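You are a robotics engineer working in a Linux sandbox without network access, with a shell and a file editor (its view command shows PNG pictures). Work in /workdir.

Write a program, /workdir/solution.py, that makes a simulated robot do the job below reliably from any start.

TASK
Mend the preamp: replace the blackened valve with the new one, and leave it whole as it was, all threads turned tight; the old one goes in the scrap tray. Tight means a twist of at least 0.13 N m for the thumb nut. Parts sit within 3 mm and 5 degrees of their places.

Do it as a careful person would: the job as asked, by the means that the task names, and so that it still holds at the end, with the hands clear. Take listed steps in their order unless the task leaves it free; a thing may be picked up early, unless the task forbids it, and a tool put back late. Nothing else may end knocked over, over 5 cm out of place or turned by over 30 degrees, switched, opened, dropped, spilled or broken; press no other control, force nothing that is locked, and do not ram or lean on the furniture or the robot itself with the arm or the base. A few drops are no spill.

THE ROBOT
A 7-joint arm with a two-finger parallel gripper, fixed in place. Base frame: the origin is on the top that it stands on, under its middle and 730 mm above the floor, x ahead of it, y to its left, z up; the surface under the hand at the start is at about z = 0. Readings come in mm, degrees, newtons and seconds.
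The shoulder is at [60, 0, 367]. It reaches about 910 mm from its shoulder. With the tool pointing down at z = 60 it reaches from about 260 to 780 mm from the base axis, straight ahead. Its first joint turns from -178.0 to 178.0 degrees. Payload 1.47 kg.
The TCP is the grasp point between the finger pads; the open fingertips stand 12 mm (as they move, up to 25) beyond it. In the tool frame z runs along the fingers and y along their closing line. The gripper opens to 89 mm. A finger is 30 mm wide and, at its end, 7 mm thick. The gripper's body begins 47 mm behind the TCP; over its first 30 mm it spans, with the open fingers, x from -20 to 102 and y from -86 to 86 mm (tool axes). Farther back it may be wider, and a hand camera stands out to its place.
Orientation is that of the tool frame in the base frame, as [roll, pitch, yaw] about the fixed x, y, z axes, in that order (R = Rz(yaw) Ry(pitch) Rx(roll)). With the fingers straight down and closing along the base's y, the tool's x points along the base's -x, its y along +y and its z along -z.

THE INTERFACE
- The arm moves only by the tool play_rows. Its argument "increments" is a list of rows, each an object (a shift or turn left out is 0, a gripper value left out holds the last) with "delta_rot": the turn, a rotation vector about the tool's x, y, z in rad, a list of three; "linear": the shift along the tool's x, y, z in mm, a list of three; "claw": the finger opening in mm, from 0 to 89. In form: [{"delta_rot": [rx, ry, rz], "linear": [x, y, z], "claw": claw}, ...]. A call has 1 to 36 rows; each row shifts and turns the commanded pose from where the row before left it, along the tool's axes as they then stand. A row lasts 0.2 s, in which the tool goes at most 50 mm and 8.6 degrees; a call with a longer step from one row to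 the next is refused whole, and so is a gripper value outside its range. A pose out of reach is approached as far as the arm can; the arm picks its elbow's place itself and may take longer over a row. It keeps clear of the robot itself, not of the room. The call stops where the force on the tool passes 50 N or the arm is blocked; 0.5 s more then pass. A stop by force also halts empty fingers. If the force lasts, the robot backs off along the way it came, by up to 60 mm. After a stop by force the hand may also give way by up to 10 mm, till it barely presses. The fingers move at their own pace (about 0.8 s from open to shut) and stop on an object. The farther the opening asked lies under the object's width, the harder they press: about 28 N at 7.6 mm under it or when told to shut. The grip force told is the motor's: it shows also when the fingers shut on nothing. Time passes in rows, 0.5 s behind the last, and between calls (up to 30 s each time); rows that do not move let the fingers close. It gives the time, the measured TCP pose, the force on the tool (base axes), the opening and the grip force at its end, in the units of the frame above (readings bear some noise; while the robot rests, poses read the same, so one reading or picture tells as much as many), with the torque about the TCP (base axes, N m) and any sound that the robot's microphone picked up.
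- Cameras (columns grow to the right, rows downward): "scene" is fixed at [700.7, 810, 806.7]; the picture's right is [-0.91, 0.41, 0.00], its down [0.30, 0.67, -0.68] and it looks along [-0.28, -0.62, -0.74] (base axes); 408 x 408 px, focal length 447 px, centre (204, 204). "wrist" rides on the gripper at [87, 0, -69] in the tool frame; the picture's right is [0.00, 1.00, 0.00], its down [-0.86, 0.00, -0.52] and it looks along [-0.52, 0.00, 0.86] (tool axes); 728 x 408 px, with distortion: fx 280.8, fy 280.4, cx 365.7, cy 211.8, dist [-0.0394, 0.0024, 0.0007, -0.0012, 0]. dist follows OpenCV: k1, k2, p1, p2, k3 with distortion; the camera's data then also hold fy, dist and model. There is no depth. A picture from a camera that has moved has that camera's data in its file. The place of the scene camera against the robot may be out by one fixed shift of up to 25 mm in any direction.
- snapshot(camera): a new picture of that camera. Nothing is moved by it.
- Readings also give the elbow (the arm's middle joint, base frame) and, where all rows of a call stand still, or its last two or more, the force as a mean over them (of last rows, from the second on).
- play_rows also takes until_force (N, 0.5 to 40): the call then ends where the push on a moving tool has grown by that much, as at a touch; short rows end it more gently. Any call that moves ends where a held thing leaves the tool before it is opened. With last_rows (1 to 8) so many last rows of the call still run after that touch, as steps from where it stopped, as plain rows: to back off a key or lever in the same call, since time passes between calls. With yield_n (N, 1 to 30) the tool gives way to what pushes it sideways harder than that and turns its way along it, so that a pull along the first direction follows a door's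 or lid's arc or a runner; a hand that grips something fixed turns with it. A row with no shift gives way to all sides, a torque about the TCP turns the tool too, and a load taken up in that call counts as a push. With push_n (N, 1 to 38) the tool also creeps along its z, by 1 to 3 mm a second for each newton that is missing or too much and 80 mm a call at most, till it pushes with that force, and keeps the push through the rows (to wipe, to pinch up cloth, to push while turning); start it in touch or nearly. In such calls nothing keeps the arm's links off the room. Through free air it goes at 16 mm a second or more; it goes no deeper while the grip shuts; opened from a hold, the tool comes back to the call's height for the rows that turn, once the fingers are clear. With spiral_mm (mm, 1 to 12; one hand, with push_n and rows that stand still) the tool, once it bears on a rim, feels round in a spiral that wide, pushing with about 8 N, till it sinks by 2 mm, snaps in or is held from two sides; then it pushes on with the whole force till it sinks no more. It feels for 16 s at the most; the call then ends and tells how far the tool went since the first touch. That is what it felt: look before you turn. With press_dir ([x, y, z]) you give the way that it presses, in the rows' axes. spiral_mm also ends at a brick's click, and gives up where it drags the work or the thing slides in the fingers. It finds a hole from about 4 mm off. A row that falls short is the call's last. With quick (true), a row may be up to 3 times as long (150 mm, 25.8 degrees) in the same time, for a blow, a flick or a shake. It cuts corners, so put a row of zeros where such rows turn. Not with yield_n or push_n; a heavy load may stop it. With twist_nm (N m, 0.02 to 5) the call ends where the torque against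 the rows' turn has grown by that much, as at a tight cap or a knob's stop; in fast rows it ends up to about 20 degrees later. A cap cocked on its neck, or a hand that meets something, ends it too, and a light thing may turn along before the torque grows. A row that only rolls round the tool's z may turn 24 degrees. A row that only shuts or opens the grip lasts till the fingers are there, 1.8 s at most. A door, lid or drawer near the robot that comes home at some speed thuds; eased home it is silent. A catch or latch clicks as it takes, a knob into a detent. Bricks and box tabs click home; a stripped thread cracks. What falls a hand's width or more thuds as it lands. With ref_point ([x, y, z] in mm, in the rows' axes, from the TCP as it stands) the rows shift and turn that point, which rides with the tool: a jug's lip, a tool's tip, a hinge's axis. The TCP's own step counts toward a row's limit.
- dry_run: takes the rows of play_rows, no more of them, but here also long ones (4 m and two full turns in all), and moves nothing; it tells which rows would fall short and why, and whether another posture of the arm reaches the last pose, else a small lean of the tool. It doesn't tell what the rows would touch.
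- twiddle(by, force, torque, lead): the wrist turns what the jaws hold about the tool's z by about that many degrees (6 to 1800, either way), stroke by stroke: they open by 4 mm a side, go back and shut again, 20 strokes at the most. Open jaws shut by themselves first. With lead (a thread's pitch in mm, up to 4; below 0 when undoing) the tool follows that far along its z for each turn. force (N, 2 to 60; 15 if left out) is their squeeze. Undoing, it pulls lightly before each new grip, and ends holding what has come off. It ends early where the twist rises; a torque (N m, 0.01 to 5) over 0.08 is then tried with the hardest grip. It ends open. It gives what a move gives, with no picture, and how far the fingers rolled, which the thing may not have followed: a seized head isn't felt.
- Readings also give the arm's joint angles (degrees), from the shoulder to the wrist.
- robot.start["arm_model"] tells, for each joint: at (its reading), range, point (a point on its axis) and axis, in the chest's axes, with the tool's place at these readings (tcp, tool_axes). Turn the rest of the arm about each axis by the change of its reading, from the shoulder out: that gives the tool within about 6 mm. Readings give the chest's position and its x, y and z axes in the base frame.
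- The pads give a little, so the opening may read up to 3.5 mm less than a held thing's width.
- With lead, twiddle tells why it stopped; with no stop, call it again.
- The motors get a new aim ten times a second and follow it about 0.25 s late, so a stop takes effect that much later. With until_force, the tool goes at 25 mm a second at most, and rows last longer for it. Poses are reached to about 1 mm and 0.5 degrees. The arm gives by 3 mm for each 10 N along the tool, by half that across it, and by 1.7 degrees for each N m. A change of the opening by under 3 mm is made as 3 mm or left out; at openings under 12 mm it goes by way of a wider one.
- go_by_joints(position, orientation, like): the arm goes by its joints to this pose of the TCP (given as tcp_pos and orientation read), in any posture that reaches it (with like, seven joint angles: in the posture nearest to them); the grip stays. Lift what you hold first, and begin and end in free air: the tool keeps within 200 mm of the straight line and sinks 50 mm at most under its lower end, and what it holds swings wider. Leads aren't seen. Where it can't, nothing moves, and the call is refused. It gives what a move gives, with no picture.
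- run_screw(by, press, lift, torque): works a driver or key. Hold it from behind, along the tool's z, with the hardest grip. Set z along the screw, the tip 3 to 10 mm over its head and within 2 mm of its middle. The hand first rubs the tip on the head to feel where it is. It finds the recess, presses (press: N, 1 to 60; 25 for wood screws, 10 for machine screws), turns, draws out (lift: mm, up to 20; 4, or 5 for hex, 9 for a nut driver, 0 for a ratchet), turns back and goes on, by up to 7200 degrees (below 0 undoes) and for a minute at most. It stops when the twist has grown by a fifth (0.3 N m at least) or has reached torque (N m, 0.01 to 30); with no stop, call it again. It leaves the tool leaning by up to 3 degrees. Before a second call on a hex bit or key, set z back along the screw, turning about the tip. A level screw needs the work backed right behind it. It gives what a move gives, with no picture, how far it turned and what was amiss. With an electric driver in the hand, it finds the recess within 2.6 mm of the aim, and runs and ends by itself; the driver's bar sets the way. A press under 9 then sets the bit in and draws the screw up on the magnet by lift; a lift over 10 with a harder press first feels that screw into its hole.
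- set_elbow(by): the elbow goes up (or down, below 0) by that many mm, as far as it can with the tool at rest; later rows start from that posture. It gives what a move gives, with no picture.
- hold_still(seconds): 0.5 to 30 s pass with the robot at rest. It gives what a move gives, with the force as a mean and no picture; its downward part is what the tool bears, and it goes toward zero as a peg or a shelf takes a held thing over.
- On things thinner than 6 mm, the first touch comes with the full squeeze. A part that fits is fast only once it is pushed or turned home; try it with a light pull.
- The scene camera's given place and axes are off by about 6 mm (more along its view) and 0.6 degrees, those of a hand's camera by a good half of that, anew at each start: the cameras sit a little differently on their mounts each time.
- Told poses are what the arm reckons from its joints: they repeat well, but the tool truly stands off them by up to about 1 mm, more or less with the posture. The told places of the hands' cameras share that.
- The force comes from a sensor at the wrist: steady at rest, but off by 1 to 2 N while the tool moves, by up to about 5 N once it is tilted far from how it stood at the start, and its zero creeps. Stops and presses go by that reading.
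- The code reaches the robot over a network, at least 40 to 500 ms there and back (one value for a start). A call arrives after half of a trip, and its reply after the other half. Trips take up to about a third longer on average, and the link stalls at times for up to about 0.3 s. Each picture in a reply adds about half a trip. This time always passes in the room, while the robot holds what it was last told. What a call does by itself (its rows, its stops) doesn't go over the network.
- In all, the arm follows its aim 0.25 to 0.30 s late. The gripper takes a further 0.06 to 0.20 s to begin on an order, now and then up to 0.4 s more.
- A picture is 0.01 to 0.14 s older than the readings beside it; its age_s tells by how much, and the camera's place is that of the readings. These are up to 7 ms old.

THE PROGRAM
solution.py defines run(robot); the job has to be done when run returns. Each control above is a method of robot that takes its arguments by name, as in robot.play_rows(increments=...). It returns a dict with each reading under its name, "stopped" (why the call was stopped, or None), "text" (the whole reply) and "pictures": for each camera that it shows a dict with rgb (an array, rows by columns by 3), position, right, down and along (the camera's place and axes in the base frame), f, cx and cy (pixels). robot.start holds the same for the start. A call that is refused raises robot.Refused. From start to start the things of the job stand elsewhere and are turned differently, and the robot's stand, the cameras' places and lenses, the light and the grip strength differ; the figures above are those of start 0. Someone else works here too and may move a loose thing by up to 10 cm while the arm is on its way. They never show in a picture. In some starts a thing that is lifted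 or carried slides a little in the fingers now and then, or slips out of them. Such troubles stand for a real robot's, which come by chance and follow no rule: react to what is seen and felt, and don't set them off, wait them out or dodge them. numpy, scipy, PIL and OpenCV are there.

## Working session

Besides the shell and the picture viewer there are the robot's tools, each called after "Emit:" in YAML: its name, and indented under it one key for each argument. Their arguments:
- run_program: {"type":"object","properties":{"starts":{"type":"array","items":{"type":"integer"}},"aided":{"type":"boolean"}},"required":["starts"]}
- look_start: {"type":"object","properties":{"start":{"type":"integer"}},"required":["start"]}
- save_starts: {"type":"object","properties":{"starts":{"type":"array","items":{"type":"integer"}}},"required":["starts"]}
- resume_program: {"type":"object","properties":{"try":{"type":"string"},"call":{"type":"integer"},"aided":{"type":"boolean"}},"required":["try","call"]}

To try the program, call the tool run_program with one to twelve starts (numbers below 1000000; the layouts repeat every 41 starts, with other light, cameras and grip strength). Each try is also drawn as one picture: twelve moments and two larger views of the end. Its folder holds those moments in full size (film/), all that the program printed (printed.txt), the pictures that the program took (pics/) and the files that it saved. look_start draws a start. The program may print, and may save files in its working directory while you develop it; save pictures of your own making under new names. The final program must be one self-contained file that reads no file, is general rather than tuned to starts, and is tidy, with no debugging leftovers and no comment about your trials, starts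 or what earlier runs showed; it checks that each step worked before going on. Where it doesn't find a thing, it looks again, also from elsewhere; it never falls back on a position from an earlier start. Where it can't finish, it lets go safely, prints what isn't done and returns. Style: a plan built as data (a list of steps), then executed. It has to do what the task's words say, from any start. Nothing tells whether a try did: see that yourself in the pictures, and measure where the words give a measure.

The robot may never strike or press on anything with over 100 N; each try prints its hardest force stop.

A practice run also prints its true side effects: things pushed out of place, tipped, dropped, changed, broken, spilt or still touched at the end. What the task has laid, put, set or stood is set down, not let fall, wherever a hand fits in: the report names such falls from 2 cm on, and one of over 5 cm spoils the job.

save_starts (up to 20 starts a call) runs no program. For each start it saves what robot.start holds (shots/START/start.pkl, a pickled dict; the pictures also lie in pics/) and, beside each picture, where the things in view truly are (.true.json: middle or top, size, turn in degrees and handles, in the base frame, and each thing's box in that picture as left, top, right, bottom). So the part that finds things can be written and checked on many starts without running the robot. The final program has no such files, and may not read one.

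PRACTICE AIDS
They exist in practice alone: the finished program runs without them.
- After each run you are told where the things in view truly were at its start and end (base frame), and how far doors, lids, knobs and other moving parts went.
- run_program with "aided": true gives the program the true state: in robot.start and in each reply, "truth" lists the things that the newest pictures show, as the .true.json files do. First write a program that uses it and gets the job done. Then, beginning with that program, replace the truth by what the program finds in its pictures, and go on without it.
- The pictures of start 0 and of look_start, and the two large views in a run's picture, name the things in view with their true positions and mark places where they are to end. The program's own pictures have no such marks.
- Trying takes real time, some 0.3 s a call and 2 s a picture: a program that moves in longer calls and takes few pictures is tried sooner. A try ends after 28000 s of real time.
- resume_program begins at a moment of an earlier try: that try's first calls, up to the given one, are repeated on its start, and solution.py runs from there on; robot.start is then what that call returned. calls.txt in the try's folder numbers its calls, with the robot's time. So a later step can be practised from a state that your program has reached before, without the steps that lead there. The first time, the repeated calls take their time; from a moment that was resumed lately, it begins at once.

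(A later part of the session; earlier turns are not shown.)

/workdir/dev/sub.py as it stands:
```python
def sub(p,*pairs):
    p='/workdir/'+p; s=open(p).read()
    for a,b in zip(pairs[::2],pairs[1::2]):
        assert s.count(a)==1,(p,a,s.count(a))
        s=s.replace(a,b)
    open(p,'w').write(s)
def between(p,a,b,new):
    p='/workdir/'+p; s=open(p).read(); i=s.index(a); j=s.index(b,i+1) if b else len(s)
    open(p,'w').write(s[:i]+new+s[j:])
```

```bash
cd /workdir && cat src/20_arm.py
```

```text
# ----------------------------------------------------------------------- arm

class Chain:
    """The arm's kinematics, for many poses at once, with the elbow kept upright."""

    DRIVEN = [0, 1, 3, 4, 5, 6]
    LEVER, WRIST, EASY_REACH = 300.0, 240.0, 700.0

    def __init__(self, start):
        model = start["arm_model"]
        chest = Pose(vec(*start["chest position"]), np.array(start["chest axes"]).T)
        self.at = np.array(model["at"])
        self.low, self.high = np.array(model["range"]).T
        self.points, self.axes = chest(model["point"]), unit(np.array(model["axis"]) @ chest.R.T)
        self.tool = chest @ Pose(vec(*model["tcp"]), np.array(model["tool_axes"]).T)
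        self.shoulder, self.foot = self.points[1], self.points[1] * (1, 1, 0)

    def forward(self, joints):
        """The tool's places, its axes and the Jacobians at these joint angles."""
        R, shift = np.tile(np.eye(3), (len(joints), 1, 1)), np.zeros((len(joints), 3))
        axes, points = [], []
        for axis, point, angle in zip(self.axes, self.points, np.radians(joints - self.at).T):
            axes.append(R @ axis)
            points.append(R @ point + shift)
            swing = turn_by(axes[-1] * angle[:, None])
            R, shift = swing @ R, np.einsum("nij,nj->ni", swing, shift - points[-1]) + points[-1]
        p = R @ self.tool.p + shift
        columns = [np.hstack([np.cross(a, p - b), a * self.LEVER]) for a, b in zip(axes, points)]
        return p, R @ self.tool.R, np.stack(columns, -1)

    def descend(self, p, R, joints):
        """Damped Newton steps from these joint angles toward the poses."""
        joints = np.array(joints, float)
        for _ in range(30):
            at, axes, jacobian = self.forward(joints)
            twist = Rotation.from_matrix(R @ axes.transpose(0, 2, 1)).as_rotvec()
            miss = np.hstack([p - at, twist * self.LEVER])
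            J = jacobian[:, :, self.DRIVEN]
            step = np.linalg.solve(J.transpose(0, 2, 1) @ J + 20 * np.eye(6),
                                   np.einsum("nij,ni->nj", J, miss)[..., None])[..., 0]
            joints[:, self.DRIVEN] += np.degrees(step / np.maximum(np.abs(step).max(1, keepdims=True) / 0.4, 1))
        joints[:, [4, 6]] = wrap(joints[:, [4, 6]])
        room = np.minimum(joints - self.low, self.high - joints).min(1)
        agility = np.linalg.svd(J, compute_uv=False)[:, -1]
        ease = np.min([room / 25, agility / 60, (joints[:, 1] + 60) / 30], 0).clip(0, 1)
        return joints, np.where(np.linalg.norm(miss, axis=1) < 0.5, ease, 0)

    def solve(self, poses):
        """Joint angles for each pose and their ease, from 0 (out of reach) to 1."""
        p, R = np.array([pose.p for pose in poses]), np.array([pose.R for pose in poses])
        wrist = p - self.WRIST * R[:, :, 2] - self.shoulder
        seed = np.tile(vec(0, 10, 0, 100, 0, 60, 0), (len(poses), 1))
        seed[:, 0] = np.degrees(np.arctan2(wrist[:, 1], wrist[:, 0]))
        spare = self.forward(seed)[1].transpose(0, 2, 1) @ R
        seed[:, 6] = np.degrees(np.arctan2(spare[:, 1, 0] - spare[:, 0, 1], spare[:, 0, 0] + spare[:, 1, 1]))
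        return self.descend(p, R, seed)

    def overhead(self, pose, height):
        """The pose raised to a height, and drawn in as far as that needs."""
        pose = pose.raised(max(height - pose.p[2], 0))
        wrist = pose.backed(self.WRIST).p - self.shoulder
        excess = np.hypot(*wrist[:2]) - np.sqrt(max(self.EASY_REACH ** 2 - wrist[2] ** 2, 0))
        return pose.shifted(-heading(azimuth(wrist)) * max(excess, 0))

    def radius(self, p):
        return np.linalg.norm((p - self.shoulder)[..., :2], axis=-1)

    def bearing(self, p):
        return azimuth(p - self.shoulder)


class Arm:
    """The robot's controls, with a record of the pose that it was last told to take."""

    GIVE = vec(0.2, 0.2, 0.45)  # mm for each newton, with the tool upright

    def __init__(self, robot):
        self.robot, self.chain = robot, Chain(robot.start)
        self.note(robot.start)
        self.aim = self.pose
        self.mount = np.zeros(6)
        self.camera = self.pose.inv() @ View(robot.start["pictures"]["wrist"]).told

    def call(self, control, **arguments):
        try:
            self.note(control(**arguments))
        except self.robot.Refused as refusal:
            raise Failed(f"the robot refused: {refusal}") from None

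    def note(self, reply):
        self.pose = Pose(vec(*reply["tcp_pos"]),
                         Rotation.from_euler("xyz", reply["orientation"], degrees=True).as_matrix())
        self.joints, self.force, self.moment = (vec(*reply[key]) for key in ("joint angles", "wrist_force", "moment"))
        self.gap, self.text, self.stopped = reply["finger_gap"], reply["text"], reply["stopped"]
        self.lost = "left the" in (self.stopped or "")

    def play(self, poses, claw=None, **options):
        """Play a row for each pose, carrying over what rounding leaves; tell whether nothing stopped the arm."""
        rows, here = [], self.aim
        for pose in poses:
            shift, twist = here.local(pose.p).round(1), turn_between(here.R, pose.R).round(3)
            rows.append({"linear": shift.tolist(), "delta_rot": twist.tolist()})
            here = here.nudged(np.r_[shift, twist])
        if claw is not None:
            rows[0]["claw"] = float(claw)
        for first in range(0, len(rows), 36):
            self.call(self.robot.play_rows, increments=rows[first:first + 36], **options)
            if self.stopped:
                self.aim = self.pose
                return False
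        self.aim = here
        return True

    def move(self, *goals, step=40.0, rest=0, **options):
        """Go in straight lines through some poses, and rest for some rows; tell whether nothing stopped the arm."""
        poses = []
        for start, goal in zip((self.aim, *goals), goals):
            way = np.r_[start.local(goal.p), turn_between(start.R, goal.R)]
            count = int(max(np.linalg.norm(way[:3]) / step, np.linalg.norm(way[3:]) / np.radians(8))) + 1
            poses += [start.nudged(way * (i + 1) / count) for i in range(count)]
        return self.play(poses + poses[-1:] * rest, **options)

    def go(self, *goals, **options):
        """A move through free air."""
        if not self.move(*goals, **options):
            raise Failed(f"the arm was stopped on its way: {self.stopped}")

    def touch(self, goal, force=3.0, step=2.0):
        """Go gently toward a pose; tell whether something was met on the way."""
        start, way = self.aim, unit(goal.p - self.aim.p)
        if self.move(goal, step=step, until_force=force):
            return False
        self.aim = Pose(start.p + way * ((self.pose.p - start.p) @ way), goal.R)
        return True

    def settle(self, goal):
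        """Go to a pose in free air, and take out most of what the readings still show of a miss."""
        self.go(goal, step=10)
        for _ in range(2):
            miss = goal.p - self.pose.p
            if np.linalg.norm(miss * (1, 1, 0.5)) < 0.7:
                break
            self.aim = self.aim.shifted(-0.6 * miss)
            self.go(goal)

    def roll(self, degrees, advance=0.0, **options):
        """Roll about the tool's axis while advancing along it."""
        count = int(abs(degrees) / 23.5) + 1
        way = vec(0, 0, advance, 0, 0, np.radians(degrees))
        return self.play([self.aim.nudged(way * (i + 1) / count) for i in range(count)], **options)

    def grip(self, opening):
        self.play([self.aim], claw=opening)

    def press(self, force, **options):
        """Push down for a second or more, then let up; return whether something snapped home, and the twist felt."""
        idle = self.moment[2]
        self.play([self.aim] * 5, push_n=force, **options)
        heard, twist = self.text, self.moment[2] - idle
        for _ in range(4):
            if np.linalg.norm(self.force) > 3.5:
                self.go(self.aim.shifted(self.GIVE * self.force))
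                heard += self.text
        self.aim = self.pose
        return "snap" in heard, twist

    def twiddle(self, degrees, torque):
        """Turn a nut on by up to some degrees; tell whether the twist rose to the torque."""
        self.call(self.robot.twiddle, by=degrees, torque=torque, lead=PITCH, force=30)
        self.aim = self.pose
        return "rose to the torque" in self.text

    def swing(self, goal, joints):
        """Go to a pose by the joints, in stages if the way bends much, and by rows if that is refused."""
        places, axes, _ = self.chain.forward(np.linspace(self.joints, joints, 13))
        way = list(map(Pose, places, axes))
        if np.linalg.norm(places[6] - places[::12].mean(0)) > 140 or places[6, 2] < places[::12, 2].min() - 25:
            self.swing(way[6], (self.joints + joints) / 2)
            return self.swing(goal, joints)
        try:
            self.call(self.robot.go_by_joints, position=goal.p.tolist(), like=joints.tolist(),
                      orientation=Rotation.from_matrix(goal.R).as_euler("xyz", degrees=True).tolist())
            self.aim = self.pose if self.stopped else goal
        except Failed:
            self.move(*way[1:-1], goal)
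        if self.stopped or np.linalg.norm(self.pose.p - goal.p) > 10:
            raise Failed(f"the arm didn't get there: {self.stopped}")

    def look(self):
        """A view from the hand camera, placed by the tool's readings, with which its own data don't quite agree."""
        self.call(self.robot.hold_still, seconds=0.5)
        view = View(self.robot.snapshot(camera="wrist")["pictures"]["wrist"], self.mount)
        view.tool, view.told = self.pose, self.pose @ self.camera
        view.blinds.append((hand_model(self.gap), view.tool))
        return view
```

```bash
cd /workdir && ls runs/041_start30; sed -n 296,303p runs/041_start30/calls.txt | cut -c1-400; cat dev/trace.py
```

```text
calls.txt
film
film.png
pics
printed.txt
solution.py
trace.txt
views.pkl
296 507.1 s play_rows
297 508.7 s play_rows
298 510.4 s play_rows
299 511.2 s play_rows
300 512.9 s play_rows
301 513.7 s play_rows
302 514.6 s play_rows
303 515.5 s play_rows


# ---- development trace
import pickle as _pk, time as _tm, traceback as _tb
_LOG=open('trace.txt','w'); _TRUTH=[]; _VIEWS=[]
def L(*a):
    _LOG.write(' '.join(np.array2string(x,precision=2,suppress_small=True) if isinstance(x,np.ndarray) else f'{x:.2f}' if isinstance(x,float) else str(x) for x in a)+'\n'); _LOG.flush()
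class _Robot:
    def __init__(s,r): s.r=r; s.start=r.start; s.Refused=r.Refused; s.n=0
    def __getattr__(s,name):
        f=getattr(s.r,name)
        def g(**k):
            s.n+=1
            try: o=f(**k)
            except s.Refused as e:
                L(f'#{s.n} REFUSED',e,{a:np.round(b).tolist() for a,b in k.items() if a!='increments'},'from',s.q); raise
            s.q=o.get('joint angles')
            if o.get('truth'): _TRUTH[:]=o['truth']
            if name=='snapshot': L(f'#{s.n} look'); return o
            if name=='hold_still': return o
            x=o['text'].split('chest axes')[-1].split('\n')[1:]
            opts={a:b for a,b in k.items() if a not in('increments','position','orientation','like','camera')}
            import sys; fr=sys._getframe(1); st=[]
            while fr and len(st)<12:
                if fr.f_code.co_name not in('play','go','move','call','carry_out','run','g','w','<module>','_run0'): st.append(fr.f_code.co_name)
                if fr.f_code.co_name=='carry_out': break
                fr=fr.f_back
            L(f'#{s.n}',o['t'],'<'.join(st[:3]),opts or '',o['tcp_pos'],'az',round(wrap(o['orientation'][2]),1),'q7',round(o['joint angles'][6]),'F',o['wrist_force'],'Mz',o['moment'][2],'gap',o['finger_gap'],'STOP '+o['stopped'][:110] if o['stopped'] else '',' | '.join(l[:160] for l in x if l and not l.startswith(('mean','picture','stopped'))))
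            if o.get('truth'): _TRUTH[:]=o['truth']
            return o
        return g
def _wrap(cls,name,after):
    f=getattr(cls,name)
    def w(s,*a,**k):
        r=f(s,*a,**k); after(s,r,*a); return r
    setattr(cls,name,w)
def _truth(part):
    p=part.pose((0,0,25)) if 'valve' in part.name else part.pose((0,18,0)) if part.name=='preamp' else part.pose.p
    c=[t for t in _TRUTH if part.name.split()[-1] in t['name'].split()[-1:]]
    if not c: return ''
    t=min(c,key=lambda t:np.linalg.norm(np.array(t.get('centre',t.get('top')))[:2]-p[:2]))
    return f"err {np.round(p[:2]-t.get('centre',t.get('top'))[:2],1)} true z {t.get('centre',t.get('top'))[2]} yaw {t['yaw']} tilt {t.get('tilt')}"
def _seen(s,r,part,*a): L('   seen',part.name,r,*((part.pose.p,part.pose.yaw,_truth(part)) if r else ()))
_wrap(Bench,'spot',_seen); _wrap(Bench,'confirm',_seen)
_wrap(Handler,'check_grasp',lambda s,r,v,*a:L('   grasp',s.bench.grasp.p,np.degrees(Rotation.from_matrix(s.bench.grasp.R).as_euler('xyz')),'vs home',*([s.bench.home(s.bench.held).local((v.tool@s.bench.grasp).p)] if a else [])))
_wrap(Handler,'hold',lambda s,r,*a:L('   hold',s.bench.grasp.p,np.degrees(Rotation.from_matrix(s.bench.grasp.R).as_euler('xyz'))))
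def _keep(s,v):
    b=s.bench; _VIEWS.append(dict(n=s.arm.robot.n,told=(v.told.p,v.told.R),mount=v.mount.copy(),tool=(v.tool.p,v.tool.R),gap=s.arm.gap,wood=b.wood,truth=list(_TRUTH),held=b.held and b.held.name,grasp=b.held and (b.grasp.p,b.grasp.R),
        parts={p.name:(p.fitted,p.pose and (p.pose.p,p.pose.R)) for p in b.parts}))
_wrap(Handler,'look',_keep)
_fit0=fit; _best0=best_fit; _quiet=[0]
def _say(tag,model,pose,r): L('  ',tag,len(model.points),'match',float(r[1]),'moved',r[0].p-pose.p,np.degrees(turn_between(pose.R,r[0].R)))
def fit(views,model,pose,*a,**k):
    r=_fit0(views,model,pose,*a,**k)
    if _quiet[0]: _quiet[0]+=1
    else: _say('fit',model,pose,r)
    return r
def best_fit(views,model,gs,*a,**k):
    _quiet[0]=1; r=_best0(views,model,gs,*a,**k); _say(f'best({_quiet[0]-1})',model,gs[0],r); _quiet[0]=0; return r
_search0=Sight.search
def _search(s,*a,**k):
    r=_search0(s,*a,**k); L('   search',[(round(x[0],2),np.round(x[1].p[:2]).astype(int).tolist()) for x in r]); return r
Sight.search=_search
_sound0=soundness
def soundness(v,p):
    r=_sound0(v,p); L('   sound',r); return r
_stripe0=stripe_angle
def stripe_angle(v,p):
    r=_stripe0(v,p); L('   stripe',r,None if r is None else wrap(r+p.yaw),[(t['yaw']) for t in _TRUTH if t['name']=='valve']); return r
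_carry0=carry_out
def carry_out(job,name,*a):
    L('==',name,round(_tm.process_time())); return _carry0(job,name,*a)
_F0=Failed.__init__
def _F(s,m): _F0(s,m); L('   FAILED',m)
Failed.__init__=_F
_run0=run
def run(robot):
    try: _run0(_Robot(robot))
    finally: _pk.dump(_VIEWS,open('views.pkl','wb'))
_wrap(Job,'height_over_home',lambda s,r,*a:L('   height',float(r)))
```

```bash
cd /workdir && python - <<'E'
import sys; sys.path.insert(0,'dev')
from sub import sub
sub('dev/trace.py',"'Mz',o['moment'][2],'gap'","'Mz',o['moment'][2],*(['tilt',np.degrees(Rotation.from_euler('xyz',o['orientation'],degrees=True).as_matrix()[:2,2]),'M',o['moment'][:2]] if 'push_home' in st else []),'gap'")
E
cat > dev/stub_push.py <<'E'
import numpy as np
from scipy.spatial.transform import Rotation
def say(tag,o):
    R=Rotation.from_euler('xyz',o['orientation'],degrees=True).as_matrix()
    print(tag,o['t'],o['tcp_pos'],'zdir',np.degrees(R[:2,2]).round(2),'az',round(o['orientation'][2],1),'F',o['wrist_force'],'M',o['moment'],o['stopped'],'SNAP' if 'snap' in o['text'] else '')
    return R
GIVE=np.array([.2,.2,.45])
def run(robot):
    o=robot.start; R=say('start',o)
    for f in (14,19,24,29,30):
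        o=robot.play_rows(increments=[{}]*5,push_n=f,yield_n=2); R=say(f'P{f}',o)
        if 'snap' in o['text']: break
        for _ in range(4):
            F=np.array(o['wrist_force'])
            if np.linalg.norm(F)>3.5:
                o=robot.play_rows(increments=[{'linear':(R.T@(GIVE*F)).round(1).tolist()}]); R=say('   ',o)
E
cp dev/stub_push.py solution.py
```

```text
(no output)
```

Emit:
resume_program:
  try: "041_start30"
  call: 297

```text
start 30: the program ran to its end; ended at 531 s after 21 calls; force stops 0; side effects: preamp valve2 is still touched; picture: runs/042_start30/film.png
truly, at the start (base frame, mm): valve preamp middle [421.0, 170.0, 58.0], turned -155.0 degrees; valve guard middle [413.0, 187.0, 100.0], turned -155.0 degrees; valve middle [440.0, 199.0, 61.0], turned -155.0 degrees; valve middle [845.0, 188.0, 15.0], turned 92.0 degrees; thumb nut middle [487.0, 221.0, 112.0], turned -155.0 degrees; thumb nut middle [339.0, 152.0, 112.0], turned -155.0 degrees; blackened valve middle [386.0, 174.0, 61.0], turned -155.0 degrees; scrap tray top [635.0, 128.0, 4.0], turned 121.0 degrees; noise module middle [424.0, -109.0, 26.0], turned -138.0 degrees; scrap tray middle [635.0, 128.0, 13.0], turned 121.0 degrees; preamp leaflet middle [706.0, -98.0, 133.0], turned -136.0 degrees; valve block middle [716.0, 225.0, 10.0], turned -135.0 degrees; modular synth case middle [245.0, -175.0, 22.0], turned -135.0 degrees
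truly, at the end (base frame, mm): valve preamp middle [420.0, 171.0, 58.0], turned -155.0 degrees; valve guard middle [450.0, 361.0, 5.0], turned -135.0 degrees; valve middle [440.0, 200.0, 61.0], turned -155.0 degrees; valve middle [387.0, 175.0, 67.0], turned -155.0 degrees; thumb nut middle [577.0, 288.0, 7.0], turned 84.0 degrees; thumb nut middle [342.0, 270.0, 7.0], turned 40.0 degrees; blackened valve middle [617.0, 119.0, 19.0], turned 142.0 degrees; scrap tray top [635.0, 128.0, 4.0], turned 121.0 degrees; scrap tray middle [635.0, 128.0, 13.0], turned 121.0 degrees; noise module middle [424.0, -109.0, 26.0], turned -138.0 degrees; valve block middle [716.0, 225.0, 10.0], turned -135.0 degrees; modular synth case middle [245.0, -175.0, 22.0], turned -135.0 degrees; preamp leaflet middle [706.0, -98.0, 133.0], turned -136.0 degrees
start 508.7 [385.3, 174.1, 101.1] zdir [-0.03 -0.1 ] az 74.5 F [0.6, 0.5, 0.2] M [-0.05, 0.13, 0.0] stopped in row 5: the force on the tool changed by as much as was asked; the commanded pose now lies on the row's line, as far along as the tool got 
P14 510.4 [385.4, 173.8, 96.7] zdir [-0.03 -0.1 ] az 74.3 F [-0.6, -0.4, 9.7] M [-0.11, 0.19, -0.15] None 
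    511.2 [384.9, 173.5, 96.7] zdir [0.47 0.18] az 74.2 F [3.1, 1.7, -0.6] M [0.0, -0.01, -0.18] None 
    512.1 [385.1, 173.6, 96.8] zdir [0.22 0.04] az 74.3 F [1.7, 1.1, 0.3] M [-0.02, 0.04, -0.18] None 
P19 513.7 [386.0, 175.6, 95.2] zdir [-0.05 -0.19] az 74.5 F [-1.0, 0.4, 17.9] M [0.01, 0.23, -0.22] None 
    514.6 [385.5, 174.6, 96.2] zdir [0.12 0.07] az 74.4 F [4.3, 2.2, -0.2] M [0.14, -0.2, -0.18] None 
    515.4 [385.8, 174.7, 96.3] zdir [-0.15 -0.17] az 74.4 F [2.7, 1.5, 1.6] M [0.02, -0.1, -0.17] None 
P24 517.1 [386.9, 176.3, 93.8] zdir [-0.85 -0.8 ] az 74.2 F [-1.3, 0.0, 21.1] M [-0.03, 0.17, -0.16] None 
    517.9 [386.5, 175.0, 94.9] zdir [-0.7  -0.64] az 74.4 F [5.1, 2.0, 0.6] M [0.12, -0.17, -0.16] None 
    518.8 [386.8, 175.0, 95.0] zdir [-1.06 -0.85] az 74.5 F [3.1, 1.7, 2.2] M [0.01, -0.1, -0.17] None 
    519.6 [386.8, 174.9, 95.2] zdir [-1.06 -0.85] az 74.5 F [3.5, 1.7, 0.6] M [0.06, -0.1, -0.16] None 
    520.5 [386.9, 175.1, 95.3] zdir [-1.09 -0.94] az 74.4 F [3.0, 0.4, 0.3] M [-0.03, -0.08, -0.15] None 
P29 522.1 [387.5, 176.9, 94.6] zdir [-1.35 -0.77] az 74.5 F [0.1, 0.5, 23.8] M [-0.01, 0.08, -0.09] None 
    523.0 [387.4, 175.8, 95.9] zdir [-1.48 -0.83] az 74.4 F [6.1, 2.5, 1.9] M [0.08, -0.27, -0.05] None 
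    523.8 [387.4, 175.7, 96.0] zdir [-1.53 -1.02] az 74.3 F [6.1, 1.5, 0.1] M [-0.03, -0.31, -0.05] None 
    524.7 [387.6, 175.5, 96.1] zdir [-1.72 -0.97] az 74.4 F [5.2, 2.0, 0.7] M [0.06, -0.17, -0.06] None 
    525.5 [387.9, 175.6, 96.1] zdir [-2.07 -1.08] az 74.4 F [3.6, 1.5, 2.0] M [0.02, -0.07, -0.06] None 
P30 527.2 [388.6, 176.6, 94.7] zdir [-2.38 -1.09] az 74.3 F [-0.5, 0.9, 26.0] M [-0.06, 0.16, -0.05] None 
    528.0 [387.8, 174.9, 96.0] zdir [-2.19 -1.16] az 74.5 F [7.4, 1.8, 2.4] M [0.06, -0.29, -0.11] None 
    528.9 [387.8, 174.5, 96.1] zdir [-2.43 -1.3 ] az 74.5 F [6.4, 1.5, 0.5] M [0.02, -0.29, -0.11] None 
    529.7 [388.1, 174.6, 96.1] zdir [-2.68 -1.43] az 74.5 F [4.4, 0.7, 1.4] M [-0.03, -0.18, -0.05] None 
    530.6 [388.2, 174.5, 96.2] zdir [-2.8 -1.5] az 74.5 F [4.0, 1.7, -0.5] M [0.05, -0.09, -0.06] None
```

```bash
cd /workdir && cat > dev/stub_push.py <<'E'
import numpy as np
from scipy.spatial.transform import Rotation
def say(tag,o):
    R=Rotation.from_euler('xyz',o['orientation'],degrees=True).as_matrix()
    print(tag,o['t'],o['tcp_pos'],'zdir',np.degrees(R[:2,2]).round(2),'az',round(o['orientation'][2],1),'F',o['wrist_force'],'M',o['moment'],(o['stopped'] or '')[:30],'SNAP' if 'snap' in o['text'] else '')
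    return R
GIVE=np.array([.2,.2,.45])
def run(robot):
    o=robot.start; R=say('start',o); idle=o['moment'][2]
    for f in (14,14,14,30,30):
        o=robot.play_rows(increments=[{}]*5,push_n=f,yield_n=2); R=say(f'P{f}',o)
        if 'snap' in o['text']: break
        for _ in range(4):
            F=np.array(o['wrist_force'])
            if np.linalg.norm(F)>3.5:
                o=robot.play_rows(increments=[{'linear':(R.T@(GIVE*F)).round(1).tolist()}]); R=say('   ',o)
        for _ in range(4):
            tw=o['moment'][2]-idle
            if abs(tw)<0.06: break
            o=robot.play_rows(increments=[{'delta_rot':[0,0,-np.sign(tw)*0.012]}]); R=say(' roll',o)
E
cp dev/stub_push.py solution.py
```

```text
(no output)
```

Emit:
resume_program:
  try: "041_start30"
  call: 297

```text
start 30: the program ran to its end; ended at 521 s after 11 calls; force stops 0; side effects: preamp valve2 is still touched; picture: runs/043_start30/film.png
truly, at the start (base frame, mm): valve preamp middle [421.0, 170.0, 58.0], turned -155.0 degrees; valve guard middle [413.0, 187.0, 100.0], turned -155.0 degrees; valve middle [440.0, 199.0, 61.0], turned -155.0 degrees; valve middle [845.0, 188.0, 15.0], turned 92.0 degrees; thumb nut middle [487.0, 221.0, 112.0], turned -155.0 degrees; thumb nut middle [339.0, 152.0, 112.0], turned -155.0 degrees; blackened valve middle [386.0, 174.0, 61.0], turned -155.0 degrees; scrap tray top [635.0, 128.0, 4.0], turned 121.0 degrees; noise module middle [424.0, -109.0, 26.0], turned -138.0 degrees; scrap tray middle [635.0, 128.0, 13.0], turned 121.0 degrees; preamp leaflet middle [706.0, -98.0, 133.0], turned -136.0 degrees; valve block middle [716.0, 225.0, 10.0], turned -135.0 degrees; modular synth case middle [245.0, -175.0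, 22.0], turned -135.0 degrees
truly, at the end (base frame, mm): valve preamp middle [420.0, 171.0, 58.0], turned -155.0 degrees; valve guard middle [450.0, 361.0, 5.0], turned -135.0 degrees; valve middle [440.0, 200.0, 61.0], turned -155.0 degrees; valve middle [386.0, 175.0, 61.0], turned -155.0 degrees; thumb nut middle [577.0, 288.0, 7.0], turned 84.0 degrees; thumb nut middle [342.0, 270.0, 7.0], turned 40.0 degrees; blackened valve middle [617.0, 119.0, 19.0], turned 142.0 degrees; scrap tray top [635.0, 128.0, 4.0], turned 121.0 degrees; scrap tray middle [635.0, 128.0, 13.0], turned 121.0 degrees; noise module middle [424.0, -109.0, 26.0], turned -138.0 degrees; valve block middle [716.0, 225.0, 10.0], turned -135.0 degrees; modular synth case middle [245.0, -175.0, 22.0], turned -135.0 degrees; preamp leaflet middle [706.0, -98.0, 133.0], turned -136.0 degrees
start 508.7 [385.3, 174.1, 101.1] zdir [-0.03 -0.1 ] az 74.5 F [0.6, 0.5, 0.2] M [-0.05, 0.13, 0.0] stopped in row 5: the force on 
P14 510.4 [385.4, 173.8, 96.7] zdir [-0.03 -0.1 ] az 74.3 F [-0.6, -0.4, 9.7] M [-0.11, 0.19, -0.15]  
    511.2 [384.9, 173.5, 96.7] zdir [0.47 0.18] az 74.2 F [3.1, 1.7, -0.6] M [0.0, -0.01, -0.18]  
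    512.1 [385.1, 173.6, 96.8] zdir [0.22 0.04] az 74.3 F [1.7, 1.1, 0.3] M [-0.02, 0.04, -0.18]  
 roll 512.9 [385.0, 173.6, 96.8] zdir [0.22 0.04] az 73.7 F [1.4, 0.6, 0.4] M [-0.05, 0.11, -0.01]  
P14 514.6 [385.5, 174.3, 94.9] zdir [-0.11 -0.38] az 73.7 F [-1.1, 0.1, 11.4] M [-0.08, 0.23, -0.01]  
    515.4 [385.2, 174.2, 95.2] zdir [ 0.11 -0.34] az 73.7 F [2.8, 1.6, 0.0] M [0.04, -0.05, -0.01]  
P14 517.1 [385.9, 174.5, 93.9] zdir [-0.48 -0.59] az 73.7 F [0.5, 0.9, 11.7] M [0.03, 0.13, -0.03]  
    517.9 [385.9, 174.4, 94.1] zdir [-0.46 -0.49] az 73.7 F [3.9, 1.6, -0.7] M [0.08, -0.08, -0.02]  
    518.8 [385.8, 174.4, 94.1] zdir [-0.36 -0.52] az 73.7 F [3.7, 1.8, -0.2] M [0.04, -0.13, -0.03]  
    519.6 [386.2, 174.5, 94.1] zdir [-0.7  -0.63] az 73.7 F [2.0, 1.0, 1.0] M [0.01, -0.03, -0.02]  
P30 521.3 [386.3, 174.1, 90.5] zdir [-1.15 -0.71] az 73.6 F [-3.3, -2.9, 28.3] M [-0.05, 0.16, -0.01]  SNAP
```

```bash
cd /workdir && W=190 dev/ctx 041 40 'FAILED' 22 3 1; echo ......; W=190 dev/ctx 041 40 'FAILED' 24 30 2; grep -h -A3 'valve block' shots/36/pics/*.true.json | head -8
```

```text
== pull the blackened valve 8
#175 293.30 travel<approach<lift_out [643.7,141.0,179.2] az 131.90 q7 -117 F [-0.3,0.0,0.1] Mz 0.00 gap 79.50 
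#176 295.50 swing<travel<approach [601.4,143.5,180.0] az 62.20 q7 -47 F [-0.6,0.3,-0.2] Mz 0.00 gap 79.50 
#177 296.70 grip<travel<approach [602.1,143.7,180.6] az 62.20 q7 -47 F [-0.2,0.3,-0.2] Mz 0.00 gap 43.50 
#178 299.10 touch<touch<travel uf10 [602.0,143.6,135.5] az 62.20 q7 -47 F [-0.4,-0.1,0.2] Mz 0.01 gap 43.50 
#180 look
 best(1) 184 match 0.97 moved [ 0.19 -0.06 0.69] [-0.1 0.02 -0.09]
 seen preamp True [624.4 163.36 0.69] -138.02 
#181 301.20 come_down<close_on<lift_out [602.0,143.1,124.1] az 62.20 q7 -47 F [-0.4,-0.4,-0.3] Mz 0.01 gap 43.50 
#182 303.60 touch<touch<come_down uf6 [602.2,143.6,91.2] az 62.20 q7 -47 F [-0.3,0.1,-0.7] Mz 0.01 gap 43.50 
#183 305.10 grip<shut_on<close_on [602.3,143.7,91.2] az 61.90 q7 -47 F [-0.5,0.3,0.2] Mz 0.05 gap 27.50 
#184 307.90 touch<lift_out<pull_old_valve uf30 [602.1,143.0,112.7] az 61.80 q7 -47 F [-0.4,0.1,-0.8] Mz 0.00 gap 27.50 heard: pop
 hold [ 0.22 -0. 54.02] [ 180. 0. -160.18]
#185 308.70 lift_out<pull_old_valve [601.6,143.2,137.1] az 61.80 q7 -47 F [-0.5,0.0,-1.1] Mz 0.00 gap 27.50 
== lay the blackened valve in the scrap tray 8
#186 310.20 travel<inspect<scrap_old_valve [601.8,143.3,229.8] az 61.80 q7 -47 F [0.0,0.0,-1.1] Mz 0.00 gap 27.50 
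#187 311.70 swing<travel<inspect [497.0,37.3,230.0] az 61.80 q7 -57 F [-0.1,-0.1,-0.6] Mz 0.00 gap 27.50 
#188 312.70 touch<touch<travel uf10 [497.0,37.9,222.2] az 61.80 q7 -57 F [-0.5,-0.1,-0.8] Mz 0.00 gap 27.50 
#190 look
 best(1) 90 match 0.99 moved [ 0.31 0.26 -0. ] [0. 0. 0.56]
 seen scrap tray True [497.37 38.24 -0. ] -134.94 
#191 REFUSED it found no way there; nothing moved {'position': [483.0,53.0,180.0],'like': [21.0,5.0,0.0,146.0,-82.0,41.0,137.0],'orientation': [180.0,-45.0,-45.0]} from None
 FAILED the robot refused: it found no way there; nothing moved
#192 320.40 swing<travel<scrap_old_valve [482.6,53.0,179.8] az -44.60 q7 136 F [-0.2,0.3,-0.6] Mz -0.03 gap 27.50 
#193 324.20 touch<touch<travel uf10 [483.0,53.1,102.5] az -44.60 q7 153 F [-0.9,0.5,-0.4] Mz 0.00 gap 27.50 
#194 326.40 touch<touch<set_down uf5 [483.2,52.7,66.7] az -44.60 q7 159 F [-0.7,0.0,-0.7] Mz 0.02 gap 27.50 
......
#196 329.30 release<set_down<scrap_old_valve [483.2,52.3,57.2] az -44.60 q7 161 F [-1.0,0.3,-0.8] Mz 0.01 gap 27.50 
#197 330.30 grip<release<set_down [483.3,52.3,57.2] az -44.60 q7 161 F [-0.9,0.2,-0.4] Mz 0.02 gap 43.20 
#198 331.70 release<set_down<scrap_old_valve [460.2,74.8,88.7] az -44.70 q7 157 F [-0.7,0.2,-0.3] Mz 0.00 gap 43.20 
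#199 333.10 travel<inspect<scrap_old_valve [460.1,75.4,180.2] az -44.60 q7 138 F [-0.9,-0.1,-0.6] Mz 0.03 gap 43.20 
#200 335.60 swing<travel<inspect [497.6,38.6,223.1] az -45.00 q7 50 F [-0.3,-0.1,-0.4] Mz 0.00 gap 43.20 
#202 look
 best(1) 90 match 0.68 moved [-1.62 -3.71 0. ] [-0. 0. 0.13]
 best(16) 90 match 0.86 moved [ 0.6 -3.77 0. ] [ 0. -0. -0.51]
 seen scrap tray True [493.91 36.24 0. ] -135.01 
== fit the new valve 10
#203 338.40 swing<travel<inspect [434.1,112.4,224.2] az -44.90 q7 61 F [-0.5,0.2,-0.9] Mz 0.01 gap 43.20 
#205 look
 best(1) 100 match 0.78 moved [-3.87 -0.03 -0.01] [ 3.65 -0.01 -0. ]
 best(45) 100 match 0.78 moved [ 2.39 -3.57 0.25] [-2.3 0.2 -0. ]
 seen new valve True [443.25 127.43 15.25] -118.31 
#206 344.10 swing<travel<approach [396.8,115.4,180.1] az 91.00 q7 -12 F [-0.6,-0.1,-0.1] Mz 0.02 gap 43.20 
#207 349.10 touch<touch<travel uf10 [397.1,115.5,73.7] az 90.70 q7 12 F [-0.7,-0.1,-0.3] Mz 0.03 gap 43.20 
#209 look
 best(1) 100 match 0.51 moved [ 1.41 -1.39 -0.25] [-1.6 -0.18 -0. ]
 best(45) 100 match 0.77 moved [-2.34 4.04 0.5 ] [ 4.45 0.02 -0. ]
 seen new valve True [447.01 125.75 15.5 ] -134.43 
#210 352.10 come_down<close_on<pick_up [403.9,114.9,63.6] az 81.40 q7 13 F [-0.3,0.1,-0.6] Mz -0.01 gap 43.20 
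#211 354.60 touch<touch<come_down uf6 [415.0,96.5,39.0] az 81.40 q7 16 F [-0.7,0.0,-0.3] Mz 0.02 gap 43.20 
#212 356.30 grip<shut_on<close_on [414.8,96.7,39.3] az 81.30 q7 16 F [-0.7,-0.1,1.3] Mz 0.00 gap 33.20 
 FAILED the jaws missed the new valve
#213 357.30 grip<get_clear<recover [414.5,96.9,39.1] az 81.40 q7 16 F [-0.8,0.2,-0.1] Mz 0.02 gap 46.80 
#214 359.90 touch<touch<get_clear uf15 [399.4,121.8,73.5] az 81.40 q7 12 F [-1.0,0.0,0.1] Mz 0.04 gap 46.80 
#215 362.00 survey<recover [399.5,121.9,329.0] az 81.50 q7 -31 F [-0.5,-0.1,-0.3] Mz 0.01 gap 0.00 
#216 363.60 swing<view_from_above<survey [340.2,313.1,390.7] az 48.10 q7 0 F [-0.3,0.5,-0.2] Mz 0.00 gap 0.00 
#218 look
#219 367.20 swing<view_from_above<survey [561.1,269.8,389.7] az 28.10 q7 0 F [-0.7,-0.1,-0.2] Mz 0.01 gap 0.00 
#221 look
#222 370.80 swing<view_from_above<survey [476.2,60.1,390.2] az 8.10 q7 0 F [-1.0,0.3,-0.2] Mz -0.02 gap 0.00 
#224 look
#225 373.50 swing<view_from_above<survey [395.2,179.4,390.3] az 28.20 q7 0 F [-0.1,0.3,-0.2] Mz 0.00 gap 0.00 
#227 look
 best(1) 236 match 0.92 moved [-0.12 0.53 2.14] [0.05 0.05 0.01]
 seen preamp True [624.27 163.89 2.14] -138.00 
 best(1) 90 match 0.86 moved [ 2.47 -0.25 0. ] [ 0. -0. -0.12]
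 best(4) 90 match 0.86 moved [-2.27 1.44 0. ] [ 0. -0. -0.01]
 seen scrap tray True [496.38 35.99 0. ] -135.13 
 best(1) 214 match 0.95 moved [ 0.33 0.19 -0.56] [ 0.05 0.02 -0.14]
 seen guard True [504.33 360.46 9.54] -135.02 
 best(1) 58 match 0.96 moved [ 0.42 -0.03 0.12] [-0. 0. 0.]
 seen left thumb nut True [612.88 306.23 0.12] 165.00 
 best(1) 58 match 0.92 moved [ 0.61 -0.12 0.12] [-0. -0. 0.]
 seen right thumb nut True [522.18 269.35 0.12] 135.00 
 best(1) 100 match 0.63 moved [1.38 2.67 0.13] [-1.66 0.46 0. ]
 best(45) 100 match 0.80 moved [-2.72 3.06 0.17] [3.39 0.33 0.16]
 seen new valve True [444.53 132.29 15.17] -133.79 
#228 380.80 swing<travel<inspect [432.9,114.3,224.5] az 28.30 q7 -11 F [-0.5,-0.4,-0.8] Mz 0.01 gap 0.00 
#230 look
 best(1) 100 match 0.74 moved [-0.52 -0.34 0.05] [2.38 0.44 0. ]
 best(45) 100 match 0.75 moved [ 2.85 -1.11 0.04] [-6.17 0.45 -0. ]
 seen new valve True [443.64 132.11 15.04] -113.33 
```

```bash
cd /workdir && cat dev/util.py; cat src/16_bench.py
```

```text
import glob,json,pickle,sys,os,numpy as np,cv2
from PIL import Image
def source(): return ''.join(open(f).read() for f in sorted(glob.glob('/workdir/src/*.py')))
exec(compile(source(),'/workdir/solution.py','exec'),globals())
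CAMT=Pose(vec(87.6,0.0,-69.4),np.column_stack([vec(0,1,0),vec(-0.857,0,-0.515),vec(-0.515,0,0.857)]))
def load(png,mount,gap=89,camt=None):
    pic=json.load(open(png.replace('.png','.json'))); pic['rgb']=np.array(Image.open(png).convert('RGB'))
    v=View(pic,mount)
    if 'wrist' in png: v.tool=v.told@(camt or CAMT).inv(); v.blinds=[(hand_model(gap),v.tool)]
    return v
def overlay(v,items,sc=3,crop=None,others=()):
    im=cv2.resize(np.clip(v.rgb*1.25,0,255).astype(np.uint8),None,fx=sc,fy=sc,interpolation=cv2.INTER_CUBIC)
    al=[]
    for m,pose in items:
        eye=pose.local(v.camera.p); P,T=m.edges(eye); W=pose(P)
        k=v.shows(W,owner=m)&~m.hides(eye,P)
        for o,w in others: k&=~o.hides(w.local(v.camera.p),w.local(W),1.0)
        uv=(v.project(W[k])+0.5)*sc-0.5; al.append(uv)
        for u in uv: cv2.circle(im,(int(round(u[0]*16)),int(round(u[1]*16))),16,(0,255,255),-1,cv2.LINE_AA,4)
    if crop=='auto':
        al=np.vstack(al)
        if len(al):
            lo=np.maximum(al.min(0)-30,0).astype(int); hi=(al.max(0)+30).astype(int); im=im[lo[1]:hi[1],lo[0]:hi[0]]
    elif crop: im=im[crop[1]*sc:crop[3]*sc,crop[0]*sc:crop[2]*sc]
    return im
def tile(ims,cols,out='/workdir/dev/t.png',size=None):
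    if size: ims=[cv2.resize(i,None,fx=min(size[0]/i.shape[1],size[1]/i.shape[0]),fy=min(size[0]/i.shape[1],size[1]/i.shape[0]),interpolation=cv2.INTER_AREA) for i in ims]
    w=max(i.shape[1] for i in ims);h=max(i.shape[0] for i in ims); rows=-(-len(ims)//cols)
    O=np.zeros((h*rows,w*cols,3),np.uint8)
    for k,i in enumerate(ims): O[k//cols*h:k//cols*h+i.shape[0],k%cols*w:k%cols*w+i.shape[1]]=i
    Image.fromarray(O).save(out)
np.set_printoptions(precision=2,suppress=True,linewidth=170)
def collected(folder):
    log,truth,cp,cR,az=pickle.load(open(folder+'/log.pkl','rb')); files=sorted(glob.glob(folder+'/pics/*wrist.png'))[1:]
    cam=Pose(cp,cR); mount=np.zeros(6); out={}
    for (tag,pic,gap,*_),f in zip(log,files):
        pic=dict(pic,rgb=np.array(Image.open(f).convert('RGB'))); v=View(pic,mount); v.tool=v.told@cam.inv(); v.blinds=[(hand_model(gap),v.tool)]; v.gap=gap
        out.setdefault(tag,[]).append(v)
    T={}
    for t in truth: T[t['name'] if not(t['name']=='valve' and t['centre'][2]<30) else 'spare']=flat_pose(t['centre'],t['yaw'])
    T['preamp']=flat_pose(T['valve guard'].p,T['valve guard'].yaw)
    return out,T,mount
def dimfit(build,D0,groups,free,spans=(6,5,4,3,2,2,1.5,1.5),prior=2):
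    "groups: list of [views, pose, slack6]"
    D=dict(D0); n=len(free); x=np.r_[[D[k] for k in free],np.zeros(6*len(groups))]; x0=x.copy()
    sl=np.r_[np.full(n,prior),np.concatenate([g[2] for g in groups])]
    def setx(x):
        D.update(zip(free,x[:n])); return build(type('D',(),D)),[g[1].nudged(x[n+6*i:n+6*i+6]) for i,g in enumerate(groups)]
    for span in spans:
        m,ps=setx(x); obs=[]
        for gi,g in enumerate(groups):
            for v in g[0]:
                A=ps[gi]; eye=A.local(v.camera.p); P,T=m.edges(eye); k=np.where(v.shows(A(P),span+2)&~m.hides(eye,P))[0]
                uv=v.project(A(P[k])); t=unit(v.project(A(P[k]+.01*T[k]))-uv); nn=t[:,::-1]*(1,-1); off,st=find_edges(v,uv,nn,span)
                obs.append((gi,v,k,uv+nn*off[:,None],nn,np.sqrt(np.clip((st-.15)/.6,0,1))))
        def res(x):
            m,ps=setx(x); r=[]
            for gi,v,k,q,nn,w in obs:
                A=ps[gi]; P,T=m.edges(A.local(v.camera.p)); r.append(w*((v.project(A(P[np.minimum(k,len(P)-1)]))-q)*nn).sum(1)/(0.3*span))
            return np.concatenate(r+[(x-x0)/sl])
        r=res(x); J=np.stack([(res(x+1e-6*e)-r)/1e-6 for e in np.eye(len(x))],1); N=len(r)-len(x); d=np.zeros(len(x))
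        for it in range(5):
            w=1/(1+(r+J@d)**2); w[N:]=1; d=-np.linalg.solve(J.T@(J*w[:,None]),J.T@(w*r))
        x=x+d
    print('res',np.median(np.abs(res(x)[:N]))*.3*span,{k:round(float(D[k]),2) for k in free})
    return setx(x)
def runviews(folder):
    R=pickle.load(open(folder+'/views.pkl','rb')); files=sorted(glob.glob(folder+'/pics/*wrist.png')); files=files[len(files)-len(R):]; out={}
    models={'guard':guard_model(),'nut':nut_model(),'valve':valve_model(46,12)}
    for r,f in zip(R,files):
        pic=json.load(open(f.replace('.png','.json'))); pic['rgb']=np.array(Image.open(f).convert('RGB'))
        v=View(pic,r['mount']); v.told=Pose(*r['told']); v.tool=Pose(*r['tool']); v.blinds=[(hand_model(r['gap']),v.tool)]; v.r=r; v.file=f
        v.parts={k:(p[1] and Pose(*p[1])) for k,p in r['parts'].items()}; v.held=None
        if r['held']:
            v.held=models[r['held'].split()[-1]]; v.grasp=Pose(*r['grasp']); v.blinds.append((v.held,v.tool@v.grasp))
        out[r['n']]=v
    return out
def rebuild(folder,n=None):
    "a Job as it stood at look n, with the ground of the last survey before it"
    V=runviews('/workdir/runs/'+folder); ns=sorted(V); n=max(k for k in ns if n is None or k<=n); v=V[n]
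    st=pickle.load(open('/workdir/shots/0/start.pkl','rb'))
    class R: start=st
    J=Job(R()); b=J.bench; S=[k for k in ns if V[k].tool.p[2]>320 and k<=n]; S=[k for k in S if k>S[-1]-12]
    b.old.home=b.new.home=Pose(vec(30,0,36))
    def setparts(v):
        b.parts=[p for p in b.parts if p.name in v.r['parts']]
        for p in b.parts:
            fitted,pose=v.r['parts'][p.name]; p.fitted=fitted; p.pose=pose and Pose(*pose)
        b.set_fitted(b.guard,b.guard.fitted)
        for p in b.parts:
            if p.pose: p.posture=p.postures[0] if 'valve' not in p.name else STANDING if p.pose.tilt<30 else LYING
        b.held=next((p for p in b.parts if p.name==v.r['held']),None); b.grasp=v.held and v.grasp
    nxt=[k for k in ns if k>S[-1]]; setparts(V[nxt[0]] if nxt else v)
    b.wood=wood_hues([V[k] for k in S]); b.ground=Ground(Sight([V[k] for k in S],b.wood),b.things()); setparts(v)
    J.arm.aim=J.arm.pose=v.tool; J.arm.gap=v.r['gap']; J.views=[V[k] for k in S]; J.V=V
    return J
def mapimage(J,marks=()):
    g=J.bench.ground; S=Sight(J.views,J.bench.wood)
    col=np.zeros((len(g.cells),3)); w=np.zeros(len(g.cells))
    for v in J.views:
        k=v.shows(g.cells)&(w==0); col[k]=v.colours(g.cells[k]); w[k]=1
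    a=np.clip(g.mapped(col.T).transpose(1,2,0)*1.3,0,255); b=a*0.5
    b[...,0]+=np.clip(g.heights*1.5,0,127); b[...,2]+=(g.room>6)*120
    b[g.mapped(np.min([m.distance(p.local(g.cells+UP*5)) for m,p in J.bench.things()],0))<3]=255,255,0
    for m in marks: b[g.index(m)]=0,255,0
    for r in (310,670,780): b[g.index(circle(r,0,200)+J.chain.foot)]=255,255,255
    f=lambda x: cv2.resize(np.ascontiguousarray(x[220+20:220+190,220-60:220+150][::-1,::-1]).astype(np.uint8),None,fx=2.5,fy=2.5,interpolation=cv2.INTER_NEAREST)
    return [f(a),f(b)]
@dataclass(eq=False)
class Part:
    """A thing of the job.  It is fitted at its home in the preamp, held, or loose at its pose."""
    name: str
    model: Model
    postures: list
    width: float = 0.0
    home: Pose = None
    fitted: bool = False
    pose: Pose = None
    posture: Posture = None
    undone: float = 0.0
    missed: bool = True

    @property
    def opening(self):
        """How far the jaws open for it."""
        return self.width + 16

    @property
    def place(self):
        return self.posture.place(self.pose)

    def posture_at(self, tilt):
        """The posture into which it settles from a tilt."""
        return min(self.postures, key=lambda posture: abs(posture.offset.tilt - min(tilt, 180 - tilt)))

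    def lay(self, pose):
        """Note that it lies on the bench under a pose."""
        self.posture = self.posture_at(pose.tilt)
        place = self.posture.place(pose)
        self.pose = flat_pose(place.p, place.yaw) @ self.posture.offset


class Bench:
    """What is known of the things on the bench and in the hand."""

    def __init__(self):
        self.preamp = Part("preamp", None, [])
        self.tray = Part("scrap tray", tray_model(), [TRAY_FLAT])
        self.guard = Part("guard", guard_model(), [GUARD_FLAT], 44, Pose(UP * GUARD_TOP), True)
        self.nuts = [Part(f"{name} thumb nut", nut_model(), [NUT_FLAT, NUT_ON_EDGE], 19,
                          Pose(vec(x, 0, GUARD_TOP)), True) for name, x in (("left", -STUD), ("right", STUD))]
        self.old = Part("blackened valve", valve_model(50.2, 13.4), [LYING, STANDING], 27.6, None, True)
        self.new = Part("new valve", valve_model(46.0, 12.0), [LYING, STANDING], 27.6)
        self.parts = [self.preamp, self.tray, self.guard, *self.nuts, self.old, self.new]
        self.held = self.grasp = self.wood = self.ground = None
        self.set_fitted(self.guard, True)

    def set_fitted(self, part, fitted):
        """Note that a part is in the preamp or out of it, which changes the preamp's shape."""
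        part.fitted, part.missed = fitted, False
        empty = [] if self.old.fitted or self.new.fitted else [np.sign(self.old.home.p[0])]
        self.preamp.model = preamp_model(self.guard.fitted, [np.sign(n.home.p[0]) for n in self.nuts if n.fitted], empty)
        self.preamp.postures = [preamp_posture(self.guard.fitted)]

    def home(self, part):
        """Where a part sits when it is fitted."""
        return flat_pose(self.preamp.pose(part.home.p), self.preamp.pose.yaw, self.preamp.pose(part.home.p)[2])

    def loose(self):
        return [part for part in self.parts if not part.fitted and part is not self.held]

    def note_scrapped(self, sight):
        """If the old valve is loose and something of its size is seen in the tray, count it as part of the tray."""
        if self.old in self.loose() and self.tray_is_filled(sight):
            self.parts.remove(self.old)
            self.tray.model = tray_model().box(-30, 30, -52, 52, 0, TRAY_FLOOR + 2 * BASE_RADIUS)

    def note_fallen_home(self, part):
        """Count a nut or the guard as fitted if it has fallen onto its studs; tell whether it has."""
        if part.posture in (GUARD_FLAT, NUT_FLAT):
            *aside, height = part.pose.p - self.home(part).p
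            if np.linalg.norm(aside) < 3.5 and -4 < height < (3 if part is self.guard else 8):
                part.undone = np.clip(height * 360 / PITCH, 0, THREAD)
                self.set_fitted(part, True)
        return part.fitted

    def tray_is_filled(self, sight):
        inside = grid(np.arange(-36, 37, 4), np.arange(-56, 57, 4), TRAY_FLOOR + BASE_RADIUS)
        red, seen = sight.each(("red",), self.tray.pose(inside))
        return (seen - red > 0.8).sum() > 0.12 * max(seen.sum(), len(inside))

    def things(self, but=()):
        return [(part.model, part.pose) for part in self.loose() if part.pose is not None and part not in but]

    def distance(self, points, but=()):
        """How far points lie from all obstacles but some parts."""
        return np.min([self.ground.distance(points)] +
                      [model.distance(pose.local(points)) for model, pose in self.things(but)], 0)

    def shows(self, part, pose, sight):
        """Whether a part at this pose would stand clear of the other things, and be in sight past them."""
        core, things = pose((part.model.skin(20) + part.model.middle) / 2), self.things([part])
        if any((model.distance(other.local(core)) < 1).mean() > 0.25 for model, other in things):
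            return False
        hidden = [[model.hides(other.local(view.camera.p), other.local(core), grow=1) for model, other in things]
                  for view in sight.views]
        return not things or np.any(hidden, 1).mean(1).min() < 0.7

    def supports(self, part, spots):
        """Some spots on the bench; for a part that may have been dropped, also those on top of other things."""
        levels = [spots]
        for model, pose in self.things([part]) if part.width and part.pose else []:
            x, y, _ = pose.local(spots).T
            levels += [spots[(x > low[0]) & (x < high[0]) & (y > low[1]) & (y < high[1])] + UP * pose(high)[2]
                       for low, high in model.boxes]
        return np.vstack(levels)

    def sightings(self, part, postures, sight, spots):
        """The postures and level frames that a part's colours suggest at some spots, the likeliest first."""
        found, spots = [], self.supports(part, spots)
        for posture in postures:
            for score, place in sight.search(posture.looks, spots, posture.turns):
                if score > 0.5 and self.shows(part, place @ posture.offset, sight):
                    if part.pose:
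                        score -= min(np.linalg.norm((part.pose.p - place.p)[:2]), 100) / 1000
                        if part in (self.guard, self.tray) and place.R[:, 0] @ part.pose.R[:, 0] < 0:
                            place = place @ flat_pose(0 * UP, 180)
                        if posture.slack is ROUND_ON_BENCH:
                            place = Pose(place.p, turn("z", part.pose.yaw))
                    found.append((score, posture, place))
        return [entry[1:] for entry in sorted(found, key=lambda entry: -entry[0])]

    def spot(self, part, sight, spots):
        """Look for a loose part, in its usual posture, at some spots by its colours; tell whether it is there."""
        for posture, place in self.sightings(part, part.postures[:1], sight, spots):
            part.pose, part.posture, part.missed = place @ posture.offset, posture, False
            return True
        return False

    def guesses(self, part, sight, spots):
        """How a loose part may lie, as posture, slack and poses: as it did, back on its home, or at other spots."""
        yield part.posture, part.posture.slack, [part.place @ part.posture.offset]
        if part.home and np.linalg.norm((self.home(part).p - part.pose.p)[:2]) < 40:
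            yield part.posture_at(0), NEAR_HOME, [self.home(part).raised(z) for z in (4, 8, 12, 0)]
        if spots is None:
            around = np.arange(-140, 141, 4)
            spots = grid(around, around, 0) + part.pose.p * (1, 1, 0)
        for posture, place in self.sightings(part, part.postures, sight, spots):
            yield posture, posture.slack, [place @ flat_pose((x, y), yaw) @ posture.offset
                                           for y, x, yaw in product((0, 3, -3), (0, 4, -4, 8, -8), posture.yaws)]

    def confirm(self, part, sight, spots=None):
        """Bring a loose part's pose up to date by its edges; tell whether it is near there, or at one of some spots."""
        best, found, enough = 0.55, None, 0.75 if part is self.preamp else 0.9
        for posture, slack, poses in self.guesses(part, sight, spots):
            pose, match = best_fit(sight.views, part.model, poses, slack)
            if match > best and (slack is NEAR_HOME or self.shows(part, pose, sight)):
                best, found = match, (pose, posture)
            if best > enough:
                break
            enough = 0.75
        if found:
            part.pose, part.posture, part.missed = *found, False
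        return found is not None
```

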